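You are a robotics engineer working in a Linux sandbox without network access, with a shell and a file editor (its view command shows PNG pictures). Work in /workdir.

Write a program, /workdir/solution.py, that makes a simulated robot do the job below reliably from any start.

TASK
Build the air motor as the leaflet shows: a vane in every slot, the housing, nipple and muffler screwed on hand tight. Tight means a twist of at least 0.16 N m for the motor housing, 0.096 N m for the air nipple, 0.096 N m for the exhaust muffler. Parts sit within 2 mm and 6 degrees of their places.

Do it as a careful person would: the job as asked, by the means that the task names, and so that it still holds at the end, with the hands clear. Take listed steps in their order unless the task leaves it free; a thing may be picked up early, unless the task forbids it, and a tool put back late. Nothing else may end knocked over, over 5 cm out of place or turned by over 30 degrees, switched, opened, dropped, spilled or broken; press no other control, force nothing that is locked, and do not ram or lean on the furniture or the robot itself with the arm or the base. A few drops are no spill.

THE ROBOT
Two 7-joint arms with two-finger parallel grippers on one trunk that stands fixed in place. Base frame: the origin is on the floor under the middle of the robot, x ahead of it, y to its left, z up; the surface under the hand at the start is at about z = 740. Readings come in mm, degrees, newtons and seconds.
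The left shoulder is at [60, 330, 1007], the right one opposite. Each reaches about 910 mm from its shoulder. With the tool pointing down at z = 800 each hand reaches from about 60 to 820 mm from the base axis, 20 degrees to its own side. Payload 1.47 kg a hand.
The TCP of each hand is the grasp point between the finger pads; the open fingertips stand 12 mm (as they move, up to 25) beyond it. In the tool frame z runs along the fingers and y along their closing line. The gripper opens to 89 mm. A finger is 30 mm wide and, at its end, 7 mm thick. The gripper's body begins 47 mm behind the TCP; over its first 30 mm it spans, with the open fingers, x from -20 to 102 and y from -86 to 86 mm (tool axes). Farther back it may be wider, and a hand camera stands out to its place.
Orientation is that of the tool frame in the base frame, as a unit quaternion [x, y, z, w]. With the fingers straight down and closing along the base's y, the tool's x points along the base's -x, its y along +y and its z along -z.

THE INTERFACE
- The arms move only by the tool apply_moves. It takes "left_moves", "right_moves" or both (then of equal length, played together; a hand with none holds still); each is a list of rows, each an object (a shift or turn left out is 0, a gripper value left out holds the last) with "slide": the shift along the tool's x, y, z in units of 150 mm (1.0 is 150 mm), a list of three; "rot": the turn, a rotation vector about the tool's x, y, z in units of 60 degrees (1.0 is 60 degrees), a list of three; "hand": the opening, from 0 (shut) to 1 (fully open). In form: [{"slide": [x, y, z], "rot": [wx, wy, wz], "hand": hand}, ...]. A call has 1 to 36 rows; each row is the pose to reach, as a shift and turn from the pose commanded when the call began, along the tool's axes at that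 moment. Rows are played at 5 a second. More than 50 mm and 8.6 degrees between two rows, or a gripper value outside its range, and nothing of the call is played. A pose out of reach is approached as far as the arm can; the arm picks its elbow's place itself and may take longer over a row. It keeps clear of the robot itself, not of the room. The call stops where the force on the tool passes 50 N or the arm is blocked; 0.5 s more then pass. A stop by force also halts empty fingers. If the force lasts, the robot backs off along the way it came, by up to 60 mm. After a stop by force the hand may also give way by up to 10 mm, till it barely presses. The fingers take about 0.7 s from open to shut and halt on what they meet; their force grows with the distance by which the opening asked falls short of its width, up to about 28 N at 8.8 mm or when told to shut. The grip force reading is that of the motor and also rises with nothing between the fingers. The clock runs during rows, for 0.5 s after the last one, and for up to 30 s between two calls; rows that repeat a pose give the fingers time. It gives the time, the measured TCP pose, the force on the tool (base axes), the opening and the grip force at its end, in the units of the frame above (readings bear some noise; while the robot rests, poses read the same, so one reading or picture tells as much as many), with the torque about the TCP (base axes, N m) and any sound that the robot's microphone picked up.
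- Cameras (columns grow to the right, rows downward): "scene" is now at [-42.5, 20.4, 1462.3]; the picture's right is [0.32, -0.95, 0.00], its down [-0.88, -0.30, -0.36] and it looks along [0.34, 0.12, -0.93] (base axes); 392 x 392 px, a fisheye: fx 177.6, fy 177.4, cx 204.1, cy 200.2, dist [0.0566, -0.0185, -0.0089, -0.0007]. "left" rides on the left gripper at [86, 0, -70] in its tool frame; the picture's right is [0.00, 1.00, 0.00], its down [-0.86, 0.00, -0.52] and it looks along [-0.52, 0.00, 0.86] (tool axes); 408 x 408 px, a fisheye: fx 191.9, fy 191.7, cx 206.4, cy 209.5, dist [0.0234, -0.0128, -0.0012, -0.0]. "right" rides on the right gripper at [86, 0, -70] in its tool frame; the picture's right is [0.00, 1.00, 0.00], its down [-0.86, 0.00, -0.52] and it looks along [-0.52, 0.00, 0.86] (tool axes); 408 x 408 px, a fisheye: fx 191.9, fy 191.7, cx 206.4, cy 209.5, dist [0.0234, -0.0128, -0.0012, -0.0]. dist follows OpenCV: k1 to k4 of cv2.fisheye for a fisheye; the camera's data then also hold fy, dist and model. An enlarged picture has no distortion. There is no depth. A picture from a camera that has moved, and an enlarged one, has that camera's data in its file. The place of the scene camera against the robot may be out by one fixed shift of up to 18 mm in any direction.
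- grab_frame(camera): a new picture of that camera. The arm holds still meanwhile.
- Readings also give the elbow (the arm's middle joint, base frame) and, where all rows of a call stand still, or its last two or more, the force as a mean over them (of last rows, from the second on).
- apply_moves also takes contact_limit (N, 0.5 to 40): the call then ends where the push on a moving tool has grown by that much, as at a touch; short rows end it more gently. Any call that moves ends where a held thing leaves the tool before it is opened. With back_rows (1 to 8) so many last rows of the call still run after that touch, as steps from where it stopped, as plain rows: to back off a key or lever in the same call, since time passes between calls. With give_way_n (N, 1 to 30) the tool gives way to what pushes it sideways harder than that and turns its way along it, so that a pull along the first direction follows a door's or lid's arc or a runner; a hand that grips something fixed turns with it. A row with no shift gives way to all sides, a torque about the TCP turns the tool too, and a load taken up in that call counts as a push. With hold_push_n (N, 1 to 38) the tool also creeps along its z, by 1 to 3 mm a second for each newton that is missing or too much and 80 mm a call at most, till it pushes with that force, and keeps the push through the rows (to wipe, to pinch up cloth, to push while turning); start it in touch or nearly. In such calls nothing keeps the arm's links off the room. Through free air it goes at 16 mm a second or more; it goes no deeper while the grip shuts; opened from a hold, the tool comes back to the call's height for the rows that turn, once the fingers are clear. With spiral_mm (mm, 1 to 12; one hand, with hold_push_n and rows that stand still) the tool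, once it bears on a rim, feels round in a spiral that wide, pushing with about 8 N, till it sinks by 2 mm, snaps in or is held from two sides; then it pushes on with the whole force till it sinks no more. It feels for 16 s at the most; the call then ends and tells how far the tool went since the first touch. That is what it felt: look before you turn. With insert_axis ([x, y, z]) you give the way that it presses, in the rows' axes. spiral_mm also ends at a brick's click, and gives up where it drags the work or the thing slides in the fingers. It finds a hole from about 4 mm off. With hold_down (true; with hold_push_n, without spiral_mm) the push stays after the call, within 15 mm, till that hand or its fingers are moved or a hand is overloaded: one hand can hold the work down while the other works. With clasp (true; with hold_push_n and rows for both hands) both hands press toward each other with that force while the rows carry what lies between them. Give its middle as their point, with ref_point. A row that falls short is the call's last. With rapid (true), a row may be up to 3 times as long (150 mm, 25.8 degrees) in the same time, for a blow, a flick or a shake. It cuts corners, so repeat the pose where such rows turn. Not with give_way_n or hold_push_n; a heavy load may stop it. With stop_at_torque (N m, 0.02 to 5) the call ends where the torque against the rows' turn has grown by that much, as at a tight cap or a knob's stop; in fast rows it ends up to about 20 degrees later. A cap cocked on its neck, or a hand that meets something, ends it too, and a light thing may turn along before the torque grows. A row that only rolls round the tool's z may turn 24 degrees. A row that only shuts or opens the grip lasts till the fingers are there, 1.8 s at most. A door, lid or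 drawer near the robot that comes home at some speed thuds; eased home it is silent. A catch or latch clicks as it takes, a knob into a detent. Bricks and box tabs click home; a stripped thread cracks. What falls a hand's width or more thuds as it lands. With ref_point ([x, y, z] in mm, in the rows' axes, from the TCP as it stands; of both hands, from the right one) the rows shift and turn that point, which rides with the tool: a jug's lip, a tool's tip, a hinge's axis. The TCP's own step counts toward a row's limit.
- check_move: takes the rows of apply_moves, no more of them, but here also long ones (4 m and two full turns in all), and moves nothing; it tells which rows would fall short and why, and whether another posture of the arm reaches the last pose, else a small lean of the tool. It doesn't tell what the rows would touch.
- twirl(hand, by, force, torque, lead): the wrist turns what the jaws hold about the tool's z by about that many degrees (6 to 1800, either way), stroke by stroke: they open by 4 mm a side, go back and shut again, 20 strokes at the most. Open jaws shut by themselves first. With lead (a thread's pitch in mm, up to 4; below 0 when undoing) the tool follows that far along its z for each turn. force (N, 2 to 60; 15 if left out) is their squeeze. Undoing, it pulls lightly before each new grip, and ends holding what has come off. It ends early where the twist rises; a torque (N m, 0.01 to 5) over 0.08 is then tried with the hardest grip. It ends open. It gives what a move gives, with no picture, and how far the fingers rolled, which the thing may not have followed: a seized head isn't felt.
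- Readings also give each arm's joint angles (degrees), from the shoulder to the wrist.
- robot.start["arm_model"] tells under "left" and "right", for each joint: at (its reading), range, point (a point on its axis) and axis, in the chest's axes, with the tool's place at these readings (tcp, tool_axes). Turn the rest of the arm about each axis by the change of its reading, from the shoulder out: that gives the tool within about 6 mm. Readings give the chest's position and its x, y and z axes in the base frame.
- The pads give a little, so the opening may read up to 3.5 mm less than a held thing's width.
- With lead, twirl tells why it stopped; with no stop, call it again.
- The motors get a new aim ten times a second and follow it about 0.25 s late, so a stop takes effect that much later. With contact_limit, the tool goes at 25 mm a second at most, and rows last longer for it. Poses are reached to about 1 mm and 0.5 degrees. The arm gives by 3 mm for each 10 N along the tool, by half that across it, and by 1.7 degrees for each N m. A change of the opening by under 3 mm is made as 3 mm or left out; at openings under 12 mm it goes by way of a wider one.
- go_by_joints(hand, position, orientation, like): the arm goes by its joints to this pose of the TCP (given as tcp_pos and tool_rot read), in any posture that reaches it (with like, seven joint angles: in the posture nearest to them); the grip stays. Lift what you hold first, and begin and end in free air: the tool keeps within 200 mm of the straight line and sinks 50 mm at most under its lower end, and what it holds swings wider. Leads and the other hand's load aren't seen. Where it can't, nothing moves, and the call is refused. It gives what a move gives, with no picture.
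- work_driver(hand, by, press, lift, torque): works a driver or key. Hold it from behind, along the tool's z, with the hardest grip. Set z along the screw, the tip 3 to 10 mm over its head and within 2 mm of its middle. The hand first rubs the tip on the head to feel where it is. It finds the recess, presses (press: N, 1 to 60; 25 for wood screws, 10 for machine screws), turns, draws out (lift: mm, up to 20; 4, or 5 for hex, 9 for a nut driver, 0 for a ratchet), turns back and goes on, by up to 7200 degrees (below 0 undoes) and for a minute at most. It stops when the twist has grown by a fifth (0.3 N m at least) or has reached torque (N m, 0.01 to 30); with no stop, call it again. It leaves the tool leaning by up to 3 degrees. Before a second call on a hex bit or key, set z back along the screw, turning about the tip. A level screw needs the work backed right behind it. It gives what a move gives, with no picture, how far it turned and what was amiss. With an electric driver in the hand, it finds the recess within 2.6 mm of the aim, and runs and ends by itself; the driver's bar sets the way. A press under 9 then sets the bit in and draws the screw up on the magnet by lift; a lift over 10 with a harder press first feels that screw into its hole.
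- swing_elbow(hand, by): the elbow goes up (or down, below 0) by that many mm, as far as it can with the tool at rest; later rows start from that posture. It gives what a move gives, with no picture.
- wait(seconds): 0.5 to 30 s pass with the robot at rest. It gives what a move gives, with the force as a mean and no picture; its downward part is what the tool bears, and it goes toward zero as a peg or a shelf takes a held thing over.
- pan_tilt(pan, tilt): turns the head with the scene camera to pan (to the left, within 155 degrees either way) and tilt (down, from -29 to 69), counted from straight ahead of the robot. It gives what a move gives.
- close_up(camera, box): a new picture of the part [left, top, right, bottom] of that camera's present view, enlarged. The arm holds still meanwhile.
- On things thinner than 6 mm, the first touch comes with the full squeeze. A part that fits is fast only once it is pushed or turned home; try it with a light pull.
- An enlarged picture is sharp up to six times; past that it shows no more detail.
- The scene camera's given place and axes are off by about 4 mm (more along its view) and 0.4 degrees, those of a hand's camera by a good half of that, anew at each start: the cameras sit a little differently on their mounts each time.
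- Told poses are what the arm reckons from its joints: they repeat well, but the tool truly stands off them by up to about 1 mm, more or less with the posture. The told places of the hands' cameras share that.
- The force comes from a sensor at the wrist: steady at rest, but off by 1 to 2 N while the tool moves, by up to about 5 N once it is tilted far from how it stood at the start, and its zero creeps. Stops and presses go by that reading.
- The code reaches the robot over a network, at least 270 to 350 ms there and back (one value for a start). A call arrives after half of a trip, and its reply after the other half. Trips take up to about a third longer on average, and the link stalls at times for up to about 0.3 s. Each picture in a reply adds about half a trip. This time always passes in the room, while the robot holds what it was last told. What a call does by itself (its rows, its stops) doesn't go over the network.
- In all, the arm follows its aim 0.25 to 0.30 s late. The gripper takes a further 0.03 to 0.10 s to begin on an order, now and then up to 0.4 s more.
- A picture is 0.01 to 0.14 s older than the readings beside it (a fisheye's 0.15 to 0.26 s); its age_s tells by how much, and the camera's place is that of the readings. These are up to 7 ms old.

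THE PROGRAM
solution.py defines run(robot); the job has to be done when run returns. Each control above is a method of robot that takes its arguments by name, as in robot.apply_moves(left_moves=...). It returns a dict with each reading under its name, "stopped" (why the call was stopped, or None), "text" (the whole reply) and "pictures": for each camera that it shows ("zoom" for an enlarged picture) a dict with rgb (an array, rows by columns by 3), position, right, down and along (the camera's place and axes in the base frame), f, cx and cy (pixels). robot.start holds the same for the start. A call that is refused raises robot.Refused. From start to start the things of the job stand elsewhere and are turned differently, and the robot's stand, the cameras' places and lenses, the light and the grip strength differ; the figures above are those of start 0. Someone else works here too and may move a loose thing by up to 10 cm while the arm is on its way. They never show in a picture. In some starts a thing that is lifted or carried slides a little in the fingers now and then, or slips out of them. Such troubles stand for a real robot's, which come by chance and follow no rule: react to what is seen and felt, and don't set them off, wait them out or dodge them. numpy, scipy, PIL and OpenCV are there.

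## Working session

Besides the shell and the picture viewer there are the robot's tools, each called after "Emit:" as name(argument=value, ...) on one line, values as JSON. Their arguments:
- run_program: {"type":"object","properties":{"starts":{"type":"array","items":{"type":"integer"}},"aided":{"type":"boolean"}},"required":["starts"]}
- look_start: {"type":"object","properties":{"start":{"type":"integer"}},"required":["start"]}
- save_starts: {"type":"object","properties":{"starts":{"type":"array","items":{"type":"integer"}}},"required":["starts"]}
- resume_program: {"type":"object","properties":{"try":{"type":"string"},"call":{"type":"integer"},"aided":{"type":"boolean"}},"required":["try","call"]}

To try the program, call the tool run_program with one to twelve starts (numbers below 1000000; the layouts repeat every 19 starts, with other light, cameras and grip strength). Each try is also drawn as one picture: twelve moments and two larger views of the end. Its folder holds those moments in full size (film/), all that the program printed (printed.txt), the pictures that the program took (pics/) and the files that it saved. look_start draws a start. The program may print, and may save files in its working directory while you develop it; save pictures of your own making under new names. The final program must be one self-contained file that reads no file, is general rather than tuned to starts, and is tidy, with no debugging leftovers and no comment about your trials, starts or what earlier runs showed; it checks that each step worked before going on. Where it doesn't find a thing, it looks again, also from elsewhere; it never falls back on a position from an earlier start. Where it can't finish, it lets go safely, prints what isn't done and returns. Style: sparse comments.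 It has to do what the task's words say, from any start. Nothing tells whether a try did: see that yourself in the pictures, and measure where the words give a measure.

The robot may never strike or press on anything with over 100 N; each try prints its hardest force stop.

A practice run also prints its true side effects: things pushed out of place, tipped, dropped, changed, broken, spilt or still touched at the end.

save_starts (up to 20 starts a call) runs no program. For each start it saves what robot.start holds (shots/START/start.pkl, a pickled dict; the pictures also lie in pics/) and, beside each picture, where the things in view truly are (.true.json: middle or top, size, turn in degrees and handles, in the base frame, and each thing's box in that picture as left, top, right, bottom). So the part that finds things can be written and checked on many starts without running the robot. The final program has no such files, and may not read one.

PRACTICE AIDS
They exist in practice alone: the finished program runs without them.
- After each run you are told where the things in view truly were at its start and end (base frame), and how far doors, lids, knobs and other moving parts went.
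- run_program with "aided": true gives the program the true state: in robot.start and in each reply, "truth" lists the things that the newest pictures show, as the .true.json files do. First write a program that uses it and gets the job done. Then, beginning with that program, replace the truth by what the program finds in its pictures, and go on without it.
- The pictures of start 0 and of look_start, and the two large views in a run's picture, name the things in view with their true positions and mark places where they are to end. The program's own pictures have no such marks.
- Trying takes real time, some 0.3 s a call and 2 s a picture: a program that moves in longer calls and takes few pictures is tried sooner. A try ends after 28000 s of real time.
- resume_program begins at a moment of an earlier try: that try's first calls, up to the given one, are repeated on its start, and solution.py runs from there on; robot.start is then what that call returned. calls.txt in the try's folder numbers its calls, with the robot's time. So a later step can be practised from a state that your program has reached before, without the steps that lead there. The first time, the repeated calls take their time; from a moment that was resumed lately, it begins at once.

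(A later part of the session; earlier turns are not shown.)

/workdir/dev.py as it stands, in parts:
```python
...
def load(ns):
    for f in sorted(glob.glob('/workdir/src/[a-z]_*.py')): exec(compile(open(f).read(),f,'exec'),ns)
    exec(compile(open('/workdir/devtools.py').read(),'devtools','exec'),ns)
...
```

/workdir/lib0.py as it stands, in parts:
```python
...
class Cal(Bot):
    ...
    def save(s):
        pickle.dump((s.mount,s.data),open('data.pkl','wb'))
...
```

Emit:
run_program(starts=[90,91,92,93,94,96,97,98,99,100])

```text
start 90: the program ran to its end; ended at 1530 s after 824 calls; force stops 0; side effects: none; picture: runs/050_start90/film.png
truly, at the start (base frame, mm): motor bearing middle [530.0, -133.0, 768.0], turned -90.0 degrees; motor bearing middle [530.0, -189.0, 768.0], turned -90.0 degrees; cylinder liner middle [330.0, 344.0, 758.0], turned -21.0 degrees; slotted rotor middle [476.0, -66.0, 780.0], turned -107.0 degrees; rotor vane middle [410.0, 415.0, 762.0], turned 0.0 degrees; rotor vane middle [410.0, 379.0, 762.0], turned 0.0 degrees; rotor vane middle [410.0, 343.0, 762.0], turned 0.0 degrees; rotor vane middle [410.0, 307.0, 762.0], turned 0.0 degrees; rotor vane middle [410.0, 271.0, 762.0], turned 0.0 degrees; rotor vane middle [410.0, 235.0, 762.0], turned 0.0 degrees; end plate middle [359.0, 481.0, 747.0], turned 91.0 degrees; motor housing middle [382.0, 32.0, 774.0], turned 170.0 degrees; air nipple middle [381.0, -139.0, 748.0], turned 6.0 degrees; exhaust muffler middle [390.0, -73.0, 748.0], turned 122.0 degrees; motor manifold middle [520.0, 80.0, 777.0], turned -90.0 degrees; motor leaflet middle [712.0, 372.0, 873.0], turned -82.0 degrees
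truly, at the end (base frame, mm): motor bearing middle [519.0, 80.0, 770.0], turned -92.0 degrees; motor bearing middle [520.0, 80.0, 820.0], turned -125.0 degrees; cylinder liner middle [520.0, 80.0, 792.0], turned -90.0 degrees; slotted rotor middle [520.0, 80.0, 806.0], turned 0.0 degrees; rotor vane middle [519.0, 94.0, 792.0], turned 90.0 degrees; end plate middle [520.0, 80.0, 817.0], turned -90.0 degrees; motor housing middle [519.0, 80.0, 797.0], turned 166.0 degrees; air nipple middle [520.0, 146.0, 775.0], turned 60.0 degrees; exhaust muffler middle [519.0, 14.0, 774.0], turned 105.0 degrees; filter lid middle [395.0, 750.0, 754.0], turned -90.0 degrees; oil dipstick middle [535.0, 732.0, 785.0], turned -90.0 degrees; motor leaflet middle [712.0, 372.0, 873.0], turned -82.0 degrees; acorn nut middle [465.0, 785.0, 750.0], turned -90.0 degrees
The air motor is built.

start 91: the program ran to its end; ended at 1321 s after 730 calls; force stops 0; side effects: none; picture: runs/050_start91/film.png
truly, at the start (base frame, mm): motor bearing middle [630.0, -133.0, 768.0], turned -90.0 degrees; motor bearing middle [630.0, -189.0, 768.0], turned -90.0 degrees; cylinder liner middle [569.0, 508.0, 758.0], turned -2.0 degrees; slotted rotor middle [499.0, -6.0, 780.0], turned -41.0 degrees; rotor vane middle [510.0, 415.0, 762.0], turned 0.0 degrees; rotor vane middle [510.0, 379.0, 762.0], turned 0.0 degrees; rotor vane middle [510.0, 343.0, 762.0], turned 0.0 degrees; rotor vane middle [510.0, 307.0, 762.0], turned 0.0 degrees; rotor vane middle [510.0, 271.0, 762.0], turned 0.0 degrees; rotor vane middle [510.0, 235.0, 762.0], turned 0.0 degrees; end plate middle [450.0, 128.0, 747.0], turned -140.0 degrees; motor housing middle [505.0, -270.0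, 774.0], turned -179.0 degrees; air nipple middle [566.0, -318.0, 748.0], turned 4.0 degrees; exhaust muffler middle [699.0, -145.0, 748.0], turned -3.0 degrees; motor manifold middle [620.0, 80.0, 777.0], turned -90.0 degrees; motor leaflet middle [870.0, 320.0, 873.0], turned -92.0 degrees
truly, at the end (base frame, mm): motor bearing middle [619.0, 79.0, 770.0], turned -92.0 degrees; motor bearing middle [619.0, 79.0, 820.0], turned 76.0 degrees; cylinder liner middle [619.0, 79.0, 792.0], turned -91.0 degrees; slotted rotor middle [619.0, 79.0, 806.0], turned -73.0 degrees; rotor vane middle [605.0, 75.0, 792.0], turned -163.0 degrees; rotor vane middle [634.0, 83.0, 792.0], turned 17.0 degrees; rotor vane middle [623.0, 94.0, 792.0], turned 75.0 degrees; end plate middle [619.0, 79.0, 817.0], turned -91.0 degrees; motor housing middle [619.0, 79.0, 797.0], turned -8.0 degrees; air nipple middle [619.0, 145.0, 775.0], turned 62.0 degrees; exhaust muffler middle [620.0, 13.0, 774.0], turned 126.0 degrees; filter lid middle [495.0, 750.0, 754.0], turned -90.0 degrees
The air motor is built.

start 92: the program ran to its end; ended at 1180 s after 634 calls; force stops 0; side effects: none; picture: runs/050_start92/film.png
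truly, at the start (base frame, mm): motor bearing middle [530.0, -133.0, 768.0], turned -90.0 degrees; motor bearing middle [530.0, -189.0, 768.0], turned -90.0 degrees; cylinder liner middle [318.0, 320.0, 758.0], turned 69.0 degrees; slotted rotor middle [428.0, -270.0, 780.0], turned -34.0 degrees; rotor vane middle [410.0, 415.0, 762.0], turned 0.0 degrees; rotor vane middle [410.0, 379.0, 762.0], turned 0.0 degrees; rotor vane middle [410.0, 343.0, 762.0], turned 0.0 degrees; rotor vane middle [410.0, 307.0, 762.0], turned 0.0 degrees; rotor vane middle [410.0, 271.0, 762.0], turned 0.0 degrees; rotor vane middle [410.0, 235.0, 762.0], turned 0.0 degrees; end plate middle [362.0, 153.0, 747.0], turned 45.0 degrees; motor housing middle [436.0, -166.0, 774.0], turned 79.0 degrees; air nipple middle [586.0, -268.0, 748.0], turned -33.0 degrees; exhaust muffler middle [549.0, -347.0, 748.0], turned 83.0 degrees; fuse leaflet middle [726.0, -140.0, 873.0], turned 90.0 degrees; motor manifold middle [520.0, 80.0, 777.0], turned -90.0 degrees
truly, at the end (base frame, mm): motor bearing middle [520.0, 80.0, 770.0], turned 119.0 degrees; motor bearing middle [520.0, 80.0, 820.0], turned 1.0 degrees; cylinder liner middle [520.0, 80.0, 792.0], turned -90.0 degrees; slotted rotor middle [520.0, 80.0, 806.0], turned 61.0 degrees; rotor vane middle [507.0, 73.0, 792.0], turned -149.0 degrees; rotor vane middle [520.0, 95.0, 792.0], turned 90.0 degrees; rotor vane middle [532.0, 88.0, 792.0], turned 31.0 degrees; rotor vane middle [520.0, 66.0, 792.0], turned -89.0 degrees; end plate middle [520.0, 80.0, 817.0], turned -90.0 degrees; motor housing middle [520.0, 80.0, 797.0], turned 81.0 degrees; air nipple middle [520.0, 146.0, 775.0], turned 30.0 degrees; exhaust muffler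 middle [520.0, 14.0, 774.0], turned 120.0 degrees; filter lid middle [395.0, 750.0, 754.0], turned -90.0 degrees; oil dipstick middle [535.0, 732.0, 785.0], turned -90.0 degrees; motor leaflet middle [707.0, 371.0, 873.0], turned -81.0 degrees; acorn nut middle [465.0, 785.0, 750.0], turned -90.0 degrees
The air motor is built.

start 93: the program ran to its end; ended at 1372 s after 710 calls; force stops 0; side effects: none; picture: runs/050_start93/film.png
truly, at the start (base frame, mm): motor bearing middle [630.0, -233.0, 768.0], turned -90.0 degrees; motor bearing middle [630.0, -289.0, 768.0], turned -90.0 degrees; cylinder liner middle [402.0, 129.0, 758.0], turned -47.0 degrees; slotted rotor middle [448.0, -9.0, 780.0], turned 164.0 degrees; rotor vane middle [510.0, 315.0, 762.0], turned 0.0 degrees; rotor vane middle [510.0, 279.0, 762.0], turned 0.0 degrees; rotor vane middle [510.0, 243.0, 762.0], turned 0.0 degrees; end plate middle [651.0, 323.0, 747.0], turned 25.0 degrees; motor housing middle [515.0, -136.0, 774.0], turned -158.0 degrees; air nipple middle [503.0, -281.0, 748.0], turned -169.0 degrees; exhaust muffler middle [417.0, -299.0, 748.0], turned 52.0 degrees; motor manifold middle [620.0, -20.0, 777.0], turned -90.0 degrees; motor leaflet middle [807.0, 202.0, 873.0], turned -91.0 degrees
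truly, at the end (base frame, mm): motor bearing middle [620.0, -21.0, 770.0], turned -90.0 degrees; motor bearing middle [620.0, -21.0, 820.0], turned -106.0 degrees; cylinder liner middle [619.0, -20.0, 792.0], turned -90.0 degrees; slotted rotor middle [620.0, -21.0, 806.0], turned 106.0 degrees; rotor vane middle [606.0, -25.0, 792.0], turned -165.0 degrees; rotor vane middle [616.0, -35.0, 792.0], turned -105.0 degrees; end plate middle [619.0, -20.0, 817.0], turned -91.0 degrees; motor housing middle [620.0, -21.0, 797.0], turned -162.0 degrees; air nipple middle [620.0, 45.0, 775.0], turned 60.0 degrees; exhaust muffler middle [619.0, -87.0, 774.0], turned 146.0 degrees; filter lid middle [495.0, 650.0, 754.0], turned -90.0 degrees; filter element middle [495.0, 730.0, 751.0], turned -90.0 degrees; oil dipstick middle [635.0, 632.0, 785.0], turned -90.0 degrees; acorn nut middle [565.0, 685.0, 750.0], turned -90.0 degrees
The air motor is built.

start 94: the program ran to its end; ended at 2064 s after 727 calls; force stops 0; side effects: none; picture: runs/050_start94/film.png
truly, at the start (base frame, mm): motor bearing middle [680.0, -133.0, 768.0], turned -90.0 degrees; motor bearing middle [680.0, -189.0, 768.0], turned -90.0 degrees; cylinder liner middle [651.0, 326.0, 758.0], turned -3.0 degrees; slotted rotor middle [622.0, -285.0, 780.0], turned 60.0 degrees; rotor vane middle [560.0, 415.0, 762.0], turned 0.0 degrees; rotor vane middle [560.0, 379.0, 762.0], turned 0.0 degrees; rotor vane middle [560.0, 343.0, 762.0], turned 0.0 degrees; rotor vane middle [560.0, 307.0, 762.0], turned 0.0 degrees; rotor vane middle [560.0, 271.0, 762.0], turned 0.0 degrees; rotor vane middle [560.0, 235.0, 762.0], turned 0.0 degrees; end plate middle [574.0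, 106.0, 747.0], turned -48.0 degrees; motor housing middle [555.0, -79.0, 774.0], turned -21.0 degrees; air nipple middle [541.0, -157.0, 748.0], turned 110.0 degrees; exhaust muffler middle [692.0, -335.0, 748.0], turned 153.0 degrees; motor manifold middle [670.0, 80.0, 777.0], turned -90.0 degrees
truly, at the end (base frame, mm): motor bearing middle [670.0, 79.0, 770.0], turned -101.0 degrees; motor bearing middle [669.0, 79.0, 820.0], turned -28.0 degrees; cylinder liner middle [670.0, 79.0, 792.0], turned -88.0 degrees; slotted rotor middle [670.0, 79.0, 806.0], turned 74.0 degrees; end plate middle [669.0, 80.0, 817.0], turned -91.0 degrees; motor housing middle [670.0, 79.0, 797.0], turned -9.0 degrees; air nipple middle [541.0, -157.0, 748.0], turned 110.0 degrees; exhaust muffler middle [692.0, -335.0, 748.0], turned 153.0 degrees
Not done: putting on the nipple and all after it (the nipple is not to be seen).

start 96: the program ran to its end; ended at 1245 s after 664 calls; force stops 0; side effects: none; picture: runs/050_start96/film.png
truly, at the start (base frame, mm): motor bearing middle [530.0, -283.0, 768.0], turned -90.0 degrees; motor bearing middle [530.0, -339.0, 768.0], turned -90.0 degrees; cylinder liner middle [427.0, -8.0, 758.0], turned 149.0 degrees; slotted rotor middle [333.0, -131.0, 780.0], turned 38.0 degrees; rotor vane middle [410.0, 265.0, 762.0], turned 0.0 degrees; rotor vane middle [410.0, 229.0, 762.0], turned 0.0 degrees; rotor vane middle [410.0, 193.0, 762.0], turned 0.0 degrees; rotor vane middle [410.0, 157.0, 762.0], turned 0.0 degrees; rotor vane middle [410.0, 121.0, 762.0], turned 0.0 degrees; rotor vane middle [410.0, 85.0, 762.0], turned 0.0 degrees; end plate middle [531.0, 238.0, 747.0], turned 132.0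 degrees; motor housing middle [389.0, -261.0, 774.0], turned -3.0 degrees; air nipple middle [436.0, -85.0, 748.0], turned 57.0 degrees; exhaust muffler middle [484.0, -347.0, 748.0], turned 143.0 degrees; motor leaflet middle [699.0, 182.0, 873.0], turned -87.0 degrees; motor manifold middle [520.0, -70.0, 777.0], turned -90.0 degrees
truly, at the end (base frame, mm): motor bearing middle [520.0, -70.0, 770.0], turned 89.0 degrees; motor bearing middle [521.0, -70.0, 820.0], turned 104.0 degrees; cylinder liner middle [520.0, -70.0, 792.0], turned -90.0 degrees; slotted rotor middle [520.0, -70.0, 806.0], turned -75.0 degrees; rotor vane middle [506.0, -74.0, 792.0], turned -165.0 degrees; rotor vane middle [517.0, -84.0, 792.0], turned -105.0 degrees; end plate middle [520.0, -70.0, 817.0], turned -90.0 degrees; motor housing middle [520.0, -70.0, 797.0], turned 171.0 degrees; air nipple middle [520.0, -4.0, 775.0], turned 15.0 degrees; exhaust muffler middle [520.0, -136.0, 774.0], turned 120.0 degrees; filter lid middle [395.0, 600.0, 754.0], turned -90.0 degrees; oil dipstick middle [535.0, 582.0, 785.0], turned -90.0 degrees; filter element middle [395.0, 680.0, 751.0], turned -90.0 degrees; acorn nut middle [465.0, 635.0, 750.0], turned -90.0 degrees; acorn nut middle [465.0, 685.0, 750.0], turned -90.0 degrees; stud washer middle [535.0, 685.0, 760.0], turned -90.0 degrees
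The air motor is built.

start 97: the program ran to its end; ended at 1138 s after 620 calls; force stops 0; side effects: none; picture: runs/050_start97/film.png
truly, at the start (base frame, mm): motor bearing middle [630.0, -233.0, 768.0], turned -90.0 degrees; motor bearing middle [630.0, -289.0, 768.0], turned -90.0 degrees; cylinder liner middle [431.0, 308.0, 758.0], turned 63.0 degrees; slotted rotor middle [442.0, 25.0, 780.0], turned 180.0 degrees; rotor vane middle [510.0, 315.0, 762.0], turned 0.0 degrees; rotor vane middle [510.0, 279.0, 762.0], turned 0.0 degrees; rotor vane middle [510.0, 243.0, 762.0], turned 0.0 degrees; rotor vane middle [510.0, 207.0, 762.0], turned 0.0 degrees; rotor vane middle [510.0, 171.0, 762.0], turned 0.0 degrees; rotor vane middle [510.0, 135.0, 762.0], turned 0.0 degrees; end plate middle [619.0, 297.0, 747.0], turned 34.0 degrees; motor housing middle [473.0, -138.0, 774.0], turned 133.0 degrees; air nipple middle [582.0, -253.0, 748.0], turned -35.0 degrees; exhaust muffler middle [486.0, -225.0, 748.0], turned -12.0 degrees; motor manifold middle [620.0, -20.0, 777.0], turned -90.0 degrees
truly, at the end (base frame, mm): motor bearing middle [620.0, -20.0, 770.0], turned 90.0 degrees; motor bearing middle [620.0, -20.0, 820.0], turned -150.0 degrees; cylinder liner middle [621.0, -20.0, 792.0], turned -90.0 degrees; slotted rotor middle [620.0, -20.0, 806.0], turned 164.0 degrees; end plate middle [620.0, -20.0, 817.0], turned -89.0 degrees; motor housing middle [620.0, -21.0, 797.0], turned -39.0 degrees; air nipple middle [620.0, 45.0, 775.0], turned 65.0 degrees; exhaust muffler middle [620.0, -87.0, 774.0], turned 149.0 degrees; filter lid middle [495.0, 650.0, 754.0], turned -90.0 degrees; filter element middle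 [495.0, 730.0, 751.0], turned -90.0 degrees; oil dipstick middle [635.0, 632.0, 785.0], turned -90.0 degrees; acorn nut middle [565.0, 685.0, 750.0], turned -90.0 degrees
The air motor is built.

start 98: the program ran to its end; ended at 2696 s after 1227 calls; force stops 0; side effects: none; picture: runs/050_start98/film.png
truly, at the start (base frame, mm): motor bearing middle [730.0, -283.0, 768.0], turned -90.0 degrees; motor bearing middle [730.0, -339.0, 768.0], turned -90.0 degrees; cylinder liner middle [626.0, -14.0, 758.0], turned -176.0 degrees; slotted rotor middle [536.0, -60.0, 780.0], turned -59.0 degrees; rotor vane middle [610.0, 265.0, 762.0], turned 0.0 degrees; rotor vane middle [610.0, 229.0, 762.0], turned 0.0 degrees; rotor vane middle [610.0, 193.0, 762.0], turned 0.0 degrees; rotor vane middle [610.0, 157.0, 762.0], turned 0.0 degrees; rotor vane middle [610.0, 121.0, 762.0], turned 0.0 degrees; rotor vane middle [610.0, 85.0, 762.0], turned 0.0 degrees; end plate middle [758.0, 258.0, 747.0], turned 46.0 degrees; motor housing middle [528.0, -198.0, 774.0], turned -121.0 degrees; air nipple middle [755.0, -181.0, 750.0], turned -97.0 degrees; exhaust muffler middle [631.0, -191.0, 748.0], turned 71.0 degrees
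truly, at the end (base frame, mm): motor bearing middle [693.0, -76.0, 770.0], turned -90.0 degrees; motor bearing middle [730.0, -339.0, 768.0], turned -90.0 degrees; cylinder liner middle [693.0, -76.0, 792.0], turned -90.0 degrees; slotted rotor middle [693.0, -76.0, 806.0], turned -179.0 degrees; end plate middle [-410.0, 204.0, 200.0], turned -48.0 degrees; motor housing middle [528.0, -198.0, 774.0], turned -121.0 degrees; air nipple middle [755.0, -181.0, 750.0], turned -97.0 degrees; exhaust muffler middle [631.0, -191.0, 748.0], turned 71.0 degrees; filter lid middle [595.0, 600.0, 754.0], turned -90.0 degrees; filter element middle [595.0, 680.0, 751.0], turned -90.0 degrees
Not done: end plate and all after it (the end plate is not to be seen).

start 99: the program ran to its end; ended at 1118 s after 636 calls; force stops 0; side effects: none; picture: runs/050_start99/film.png
truly, at the start (base frame, mm): motor bearing middle [580.0, -83.0, 768.0], turned -90.0 degrees; motor bearing middle [580.0, -139.0, 768.0], turned -90.0 degrees; cylinder liner middle [557.0, 322.0, 758.0], turned -62.0 degrees; slotted rotor middle [473.0, 108.0, 780.0], turned 149.0 degrees; rotor vane middle [460.0, 465.0, 762.0], turned 0.0 degrees; rotor vane middle [460.0, 429.0, 762.0], turned 0.0 degrees; rotor vane middle [460.0, 393.0, 762.0], turned 0.0 degrees; rotor vane middle [460.0, 357.0, 762.0], turned 0.0 degrees; rotor vane middle [460.0, 321.0, 762.0], turned 0.0 degrees; rotor vane middle [460.0, 285.0, 762.0], turned 0.0 degrees; end plate middle [382.0, 450.0, 747.0], turned -101.0 degrees; motor housing middle [469.0, -142.0, 774.0], turned 86.0 degrees; air nipple middle [398.0, -305.0, 748.0], turned 28.0 degrees; exhaust muffler middle [427.0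, 1.0, 748.0], turned -96.0 degrees; motor manifold middle [570.0, 130.0, 777.0], turned -90.0 degrees
truly, at the end (base frame, mm): motor bearing middle [535.0, 129.0, 770.0], turned 92.0 degrees; motor bearing middle [535.0, 129.0, 820.0], turned 1.0 degrees; cylinder liner middle [535.0, 129.0, 792.0], turned -91.0 degrees; slotted rotor middle [535.0, 129.0, 806.0], turned 46.0 degrees; end plate middle [536.0, 129.0, 817.0], turned -90.0 degrees; motor housing middle [536.0, 129.0, 797.0], turned 95.0 degrees; air nipple middle [536.0, 195.0, 775.0], turned 68.0 degrees; exhaust muffler middle [535.0, 63.0, 774.0], turned 98.0 degrees; filter lid middle [445.0, 800.0, 754.0], turned -90.0 degrees
The air motor is built.

start 100: the program ran to its end; ended at 1100 s after 632 calls; force stops 0; side effects: none; picture: runs/050_start100/film.png
truly, at the start (base frame, mm): motor bearing middle [580.0, -83.0, 768.0], turned -90.0 degrees; motor bearing middle [580.0, -139.0, 768.0], turned -90.0 degrees; cylinder liner middle [575.0, 322.0, 758.0], turned 114.0 degrees; slotted rotor middle [456.0, 78.0, 780.0], turned -16.0 degrees; rotor vane middle [460.0, 465.0, 762.0], turned 0.0 degrees; rotor vane middle [460.0, 429.0, 762.0], turned 0.0 degrees; rotor vane middle [460.0, 393.0, 762.0], turned 0.0 degrees; rotor vane middle [460.0, 357.0, 762.0], turned 0.0 degrees; rotor vane middle [460.0, 321.0, 762.0], turned 0.0 degrees; rotor vane middle [460.0, 285.0, 762.0], turned 0.0 degrees; end plate middle [461.0, 195.0, 747.0], turned -152.0 degrees; motor housing middle [424.0, -8.0, 774.0], turned -172.0 degrees; air nipple middle [410.0, -141.0, 748.0], turned 177.0 degrees; exhaust muffler middle [488.0, -83.0, 748.0], turned 1.0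 degrees; motor manifold middle [570.0, 130.0, 777.0], turned -90.0 degrees; motor leaflet middle [745.0, 356.0, 873.0], turned -84.0 degrees
truly, at the end (base frame, mm): motor bearing middle [569.0, 131.0, 770.0], turned 91.0 degrees; motor bearing middle [569.0, 131.0, 820.0], turned 164.0 degrees; cylinder liner middle [569.0, 131.0, 792.0], turned -90.0 degrees; slotted rotor middle [570.0, 131.0, 806.0], turned 165.0 degrees; end plate middle [569.0, 131.0, 817.0], turned -90.0 degrees; motor housing middle [570.0, 131.0, 797.0], turned -157.0 degrees; air nipple middle [569.0, 197.0, 775.0], turned 30.0 degrees; exhaust muffler middle [570.0, 65.0, 774.0], turned 169.0 degrees
The air motor is built.
```

```bash
cd /workdir && ls runs/050_start94 runs/050_start94/film; ls runs/050_start94/pics | wc -l; python3 - <<'E'
import re
for s in (94,98):
    L=[l.split() for l in open(f'/workdir/runs/050_start{s}/calls.txt') if l[0].isdigit()]
    out=[];prev=None
    for l in L:
        c={'apply_moves':'m','close_up':'c','go_by_joints':'J','swing_elbow':'E'}.get(l[3],'?')
        if int(l[0])%20==0: out.append(f'[{l[0]}:{float(l[1]):.0f}]')
        out.append(c)
    print(s,''.join(out))
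E
ls runs/050_start94/pics | tail -5
```

```text
runs/050_start94:
calls.txt
film
film.png
pics
printed.txt
solution.py

runs/050_start94/film:
00_0s.png
01_54s.png
02_107s.png
03_194s.png
04_302s.png
05_468s.png
06_687s.png
07_871s.png
08_1090s.png
09_1423s.png
10_1759s.png
11_2064s.png
590
94 mmJmmJmcccmcmmcccmc[20:33]ccccccmccccccmmccmmm[40:78]cmmmmmmmmmmmmcmmmmmm[60:123]mcmmmmmmmmmmmmccmmcc[80:157]mmmmmmcmmmccmmmcmmmm[100:194]mmccmccmmmccmmmcmmmm[120:231]mmccmccmmmccmmmcmmmm[140:272]mmcccmccmmmcccmmmcmm[160:303]mmmmcccmccmmmcccmmmc[180:333]mmmmmmcccmccmmmcccmm[200:367]mcmmmmmmcccmccmmmccc[220:396]mmmcmmmmmmcccmccmmcc[240:425]cmmmcccmmmcmmmmmmccc[260:458]mccmmmcccmmmmmmcccmm[280:491]mcmmmmmmccmmccmmmccm[300:530]mmcmmmmmmmmmmmmcmmmm[320:570]mmmcmmmmmmmmmmmmccmm[340:605]ccmmmmcmmmccmmcmmmmm[360:643]mmccmmccmmmccmmmcmmm[380:678]mmmmmmmmmmmmmmmmmmmm[400:720]mmmmmmmmmmmmmmmmmmmm[420:759]mmmmmmmmmmmmmccmmmcm[440:795]mmmcccccmmcmmmcmmmcm[460:874]mmcmmmcmmmcmmccccmcc[480:946]ccmccccccmmcccccmccc[500:1082]ccccmmcmmmcmmmcmmccc[520:1171]cccmmcmmmcmmmcmmcccc[540:1265]ccmmcmmmcmmmcmmccccc[560:1358]mmccccccmcccccmccccm[580:1480]cccccmmcmmmcmmmcmmmc[600:1552]mmmcmmmcmmccccmccccm[620:1627]ccccccmmccccccmccccc[640:1748]mmcmmmcmmmcmmccccccm[660:1814]cccccccmmcmmmcmmmcmm[680:1885]mcmmmcmmmcmmccccmmcm[700:1939]mmcmmmcmmccccccmcccc[720:2026]cmccccmm
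98 mmJmmJmcccmcmmcccmc[20:40]ccccmcccccmmcmmmcmmm[40:76]cmmccmmmcmmmmmmcmmmc[60:128]mmmmmmmmmmmmccmccmmm[80:163]mmmcmmmccmmmcmmmmmmc[100:201]cmccmmmccmmmcmmmmmmc[120:240]cmccmmmccmmmcmmmmmmm[140:286]mmccmmcmmmcmmmcmmmcm[160:340]mmmmmmmmcmmmmmmccmmc[180:389]mmmcmmmcmmmcmmmmmmmm[200:448]mmcmmmmmmccmmcmmmcmm[220:495]mcmmmcmmmmmmmcccmccm[240:548]mmcccmmmcmmmmmmmmmmc[260:592]cmmmcmmmcmmmcmmmcmmm[280:656]mmmmmmcmmmmmmccmmcmm[300:701]mcmmmcmmmcmmmmmmmmmc[320:754]mmmmmmccmmcmmmcmmmcm[340:809]mmcmmmmmmmmmmEmJJJJJ[360:858]mmcmmmmmmccmmcmmmcmm[380:901]mcmmmcmmmmmmmcccmccm[400:953]mmcccmmmcmmmmmmmmmmm[420:1001]Jmccmmcmmmcmmmcmmmcm[440:1066]mmmmmmmmcmmmmmmccmmc[460:1117]mmmcmmmcmmmcmmmmmmmm[480:1172]mcmmmmmmccmmcmmmcmmm[500:1216]cmmmcmmmmmccmmcmmmcm[520:1279]mmcmmmcmmmmmmmmmcmmm[540:1338]mmmccmmcmmmcmmmcmmmc[560:1390]mmmmmmcccmccmmmcccmm[580:1425]mcmmmmmmmcccmccmmmcc[600:1456]cmmmmmmcccmmmcmmmmmm[620:1495]cccmmccmmmcccmmmcmmm[640:1527]mmmmmmmmccmmcmmmcmmm[660:1566]cmmmcmmmmmmmmmcmmmmm[680:1627]mccccmmcmmmcmmmcmmmc[700:1694]mmmmmmcccmccmmmcccmm[720:1734]mcmmmmmmmJmmmmccmmmm[740:1782]mmccmmmccmmmmcmmmcmm[760:1808]mcmmcccccmmcmmmcmmmc[780:1855]mmmcmmmcmmmcmmcccccm[800:1891]mcmmmcmmmcmmmcmmmcmm[820:1923]mcmmcccmmcmmmcmmmcmm[840:1958]cccccmmccmmcmmmcmmmc[860:1996]mmcccccmmmcmmmcmmmcm[880:2037]mmcmmmcmmmcmmcccccmm[900:2082]mcmmmcmmmcmmcccmmcmm[920:2118]mcmmmcmmccmmcmmmcmmm[940:2149]cmmcccccmmcmmmcmmmcm[960:2192]mcccccmccmmcmmmcmmmc[980:2226]mmmcmmmcmmmcmmcccccm[1000:2266]mcmmmcmmmcmmmcmmmcmm[1020:2296]mcmmcccccmmcmmmcmmmc[1040:2334]mmcccmcccccmmcmmmcmm[1060:2367]mcmmmcmmmcmmmcmmccmm[1080:2406]cmmmcmmmcmmcccccmmmc[1100:2446]mmmcmmmcmmcccccmmmcm[1120:2491]mmcmmmcmmmcmmmcmmmcm[1140:2530]mcccmmmcmmmcmmmcmmmc[1160:2571]mmmcmmmcmmccmmcmmmcm[1180:2604]mmcmmcccccmmmcmmmcmm[1200:2646]mcmmcccccmccmmcmmmcm[1220:2685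]mmcmm
791_zoom.png
792_zoom.json
792_zoom.png
793_zoom.json
793_zoom.png
```

View /workdir/runs/050_start98/film.png

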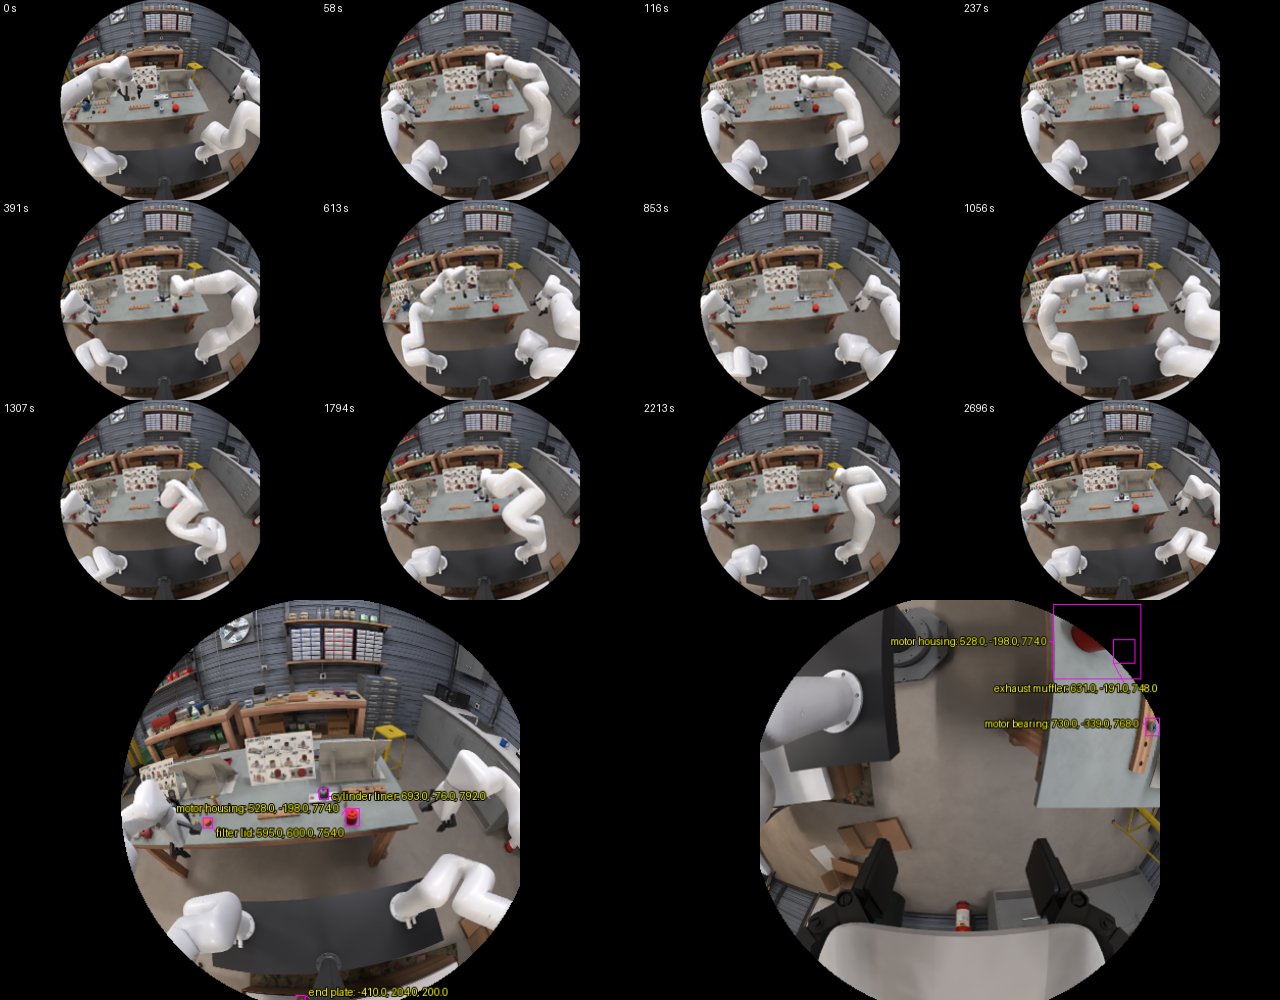

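```bash
cd /workdir && cat runs/050_start98/pics/$(ls runs/050_start98/pics | grep json | sed -n 50p); echo; cat > pp.py <<'E'
"""montage of a final run's pictures by call number: pp.py RUN first last [cols size]"""
import sys,glob,re,json
from PIL import Image,ImageDraw
run,a,b=sys.argv[1],int(sys.argv[2]),int(sys.argv[3]); cols=int(sys.argv[4]) if len(sys.argv)>4 else 6; size=int(sys.argv[5]) if len(sys.argv)>5 else 220
calls=[l.split() for l in open(f'/workdir/runs/{run}/calls.txt') if l[0].isdigit()]
cu=[(int(l[0]),float(l[1])) for l in calls if l[3]=='close_up']
fs=sorted(glob.glob(f'/workdir/runs/{run}/pics/*_zoom.png'),key=lambda f:int(re.findall(r'(\d+)_zoom',f)[0]))
print(len(cu),len(fs))
sel=[(n,t,f) for (n,t),f in zip(cu,fs) if a<=n<=b]
W=Image.new('RGB',(cols*size,(len(sel)+cols-1)//cols*size))
for i,(n,t,f) in enumerate(sel):
    im=Image.open(f).convert('RGB').resize((size,size),Image.LANCZOS); j=json.load(open(f[:-3]+'json'))
    p=j.get('position',[0,0,0]); ImageDraw.Draw(im).text((2,2),f'{n} {t:.0f}s {p[0]:.0f},{p[1]:.0f},{p[2]:.0f}',fill=(255,255,0)); W.paste(im,(size*(i%cols),size*(i//cols)))
W.save('/workdir/pics/v.png')
E
python3 pp.py 050_start98 715 790
```

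```text
{"position": [620.7, -383.6, 1055.4], "right": [1.0, -0.0009, 0.0016], "down": [-0.0016, -0.8553, 0.5182], "along": [0.0009, -0.5183, -0.8552], "f": 199.0, "cx": -18.9, "cy": 426.5, "age_s": 0.189}
386 386
```

View /workdir/pics/v.png

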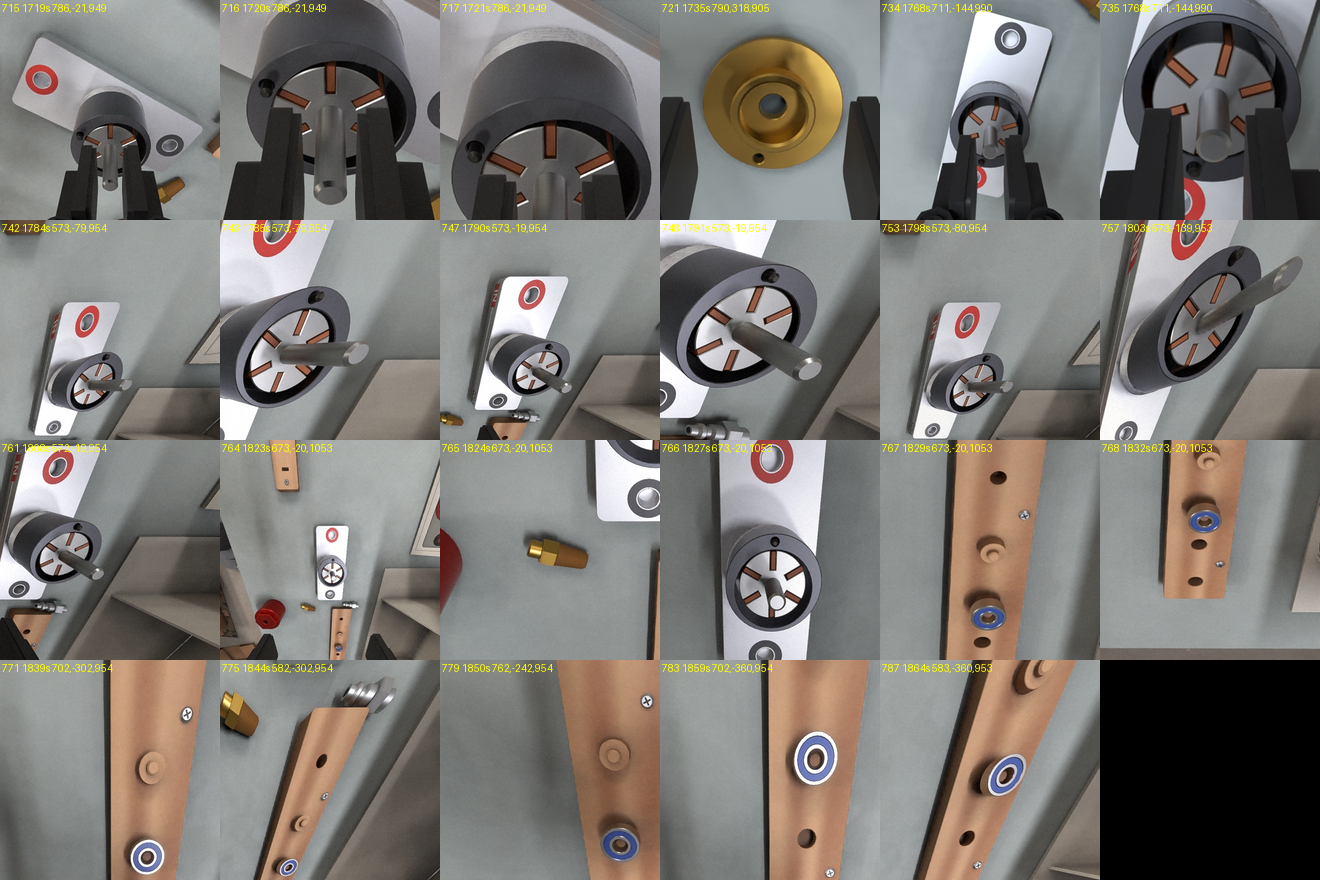

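```bash
cd /workdir && sed -n '720,736p' runs/050_start98/calls.txt | tr '\n' ';'; python3 pp.py 050_start98 128 262 7 190
```

```text
720 1734.2 s apply_moves;721 1734.6 s close_up;722 1736.2 s apply_moves;723 1738.8 s apply_moves;724 1740.7 s apply_moves;725 1742.4 s apply_moves;726 1747.6 s apply_moves;727 1748.8 s apply_moves;728 1754.8 s apply_moves;729 1757.4 s go_by_joints;730 1762.6 s apply_moves;731 1764.2 s apply_moves;732 1765.6 s apply_moves;733 1767.1 s apply_moves;734 1767.6 s close_up;735 1768.4 s close_up;736 1773.2 s apply_moves;386 386
```

View /workdir/pics/v.png

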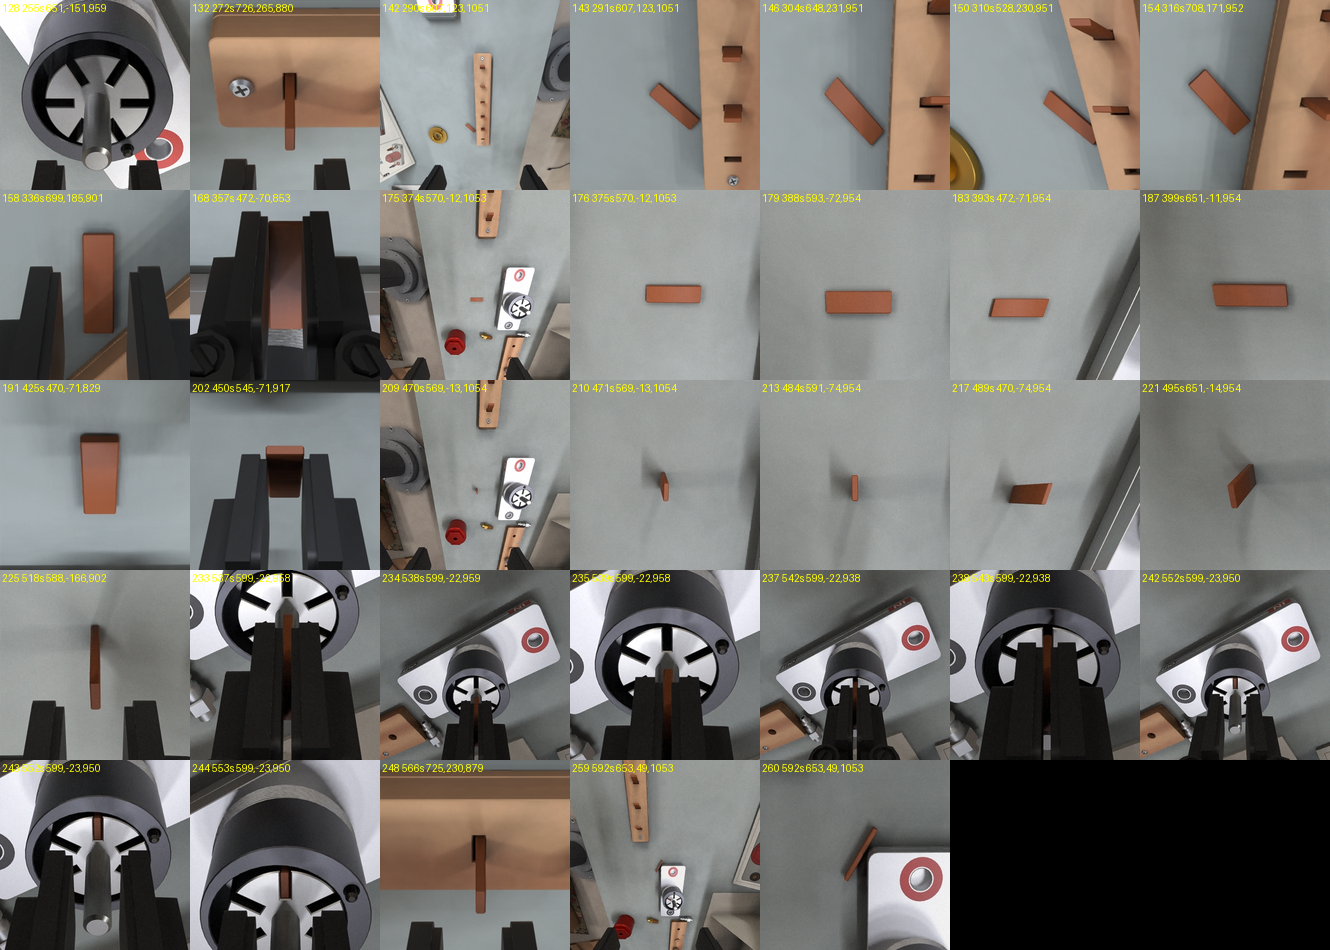

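```bash
cd /workdir && python3 pp.py 050_start94 438 490 6 220
```

```text
292 292
```

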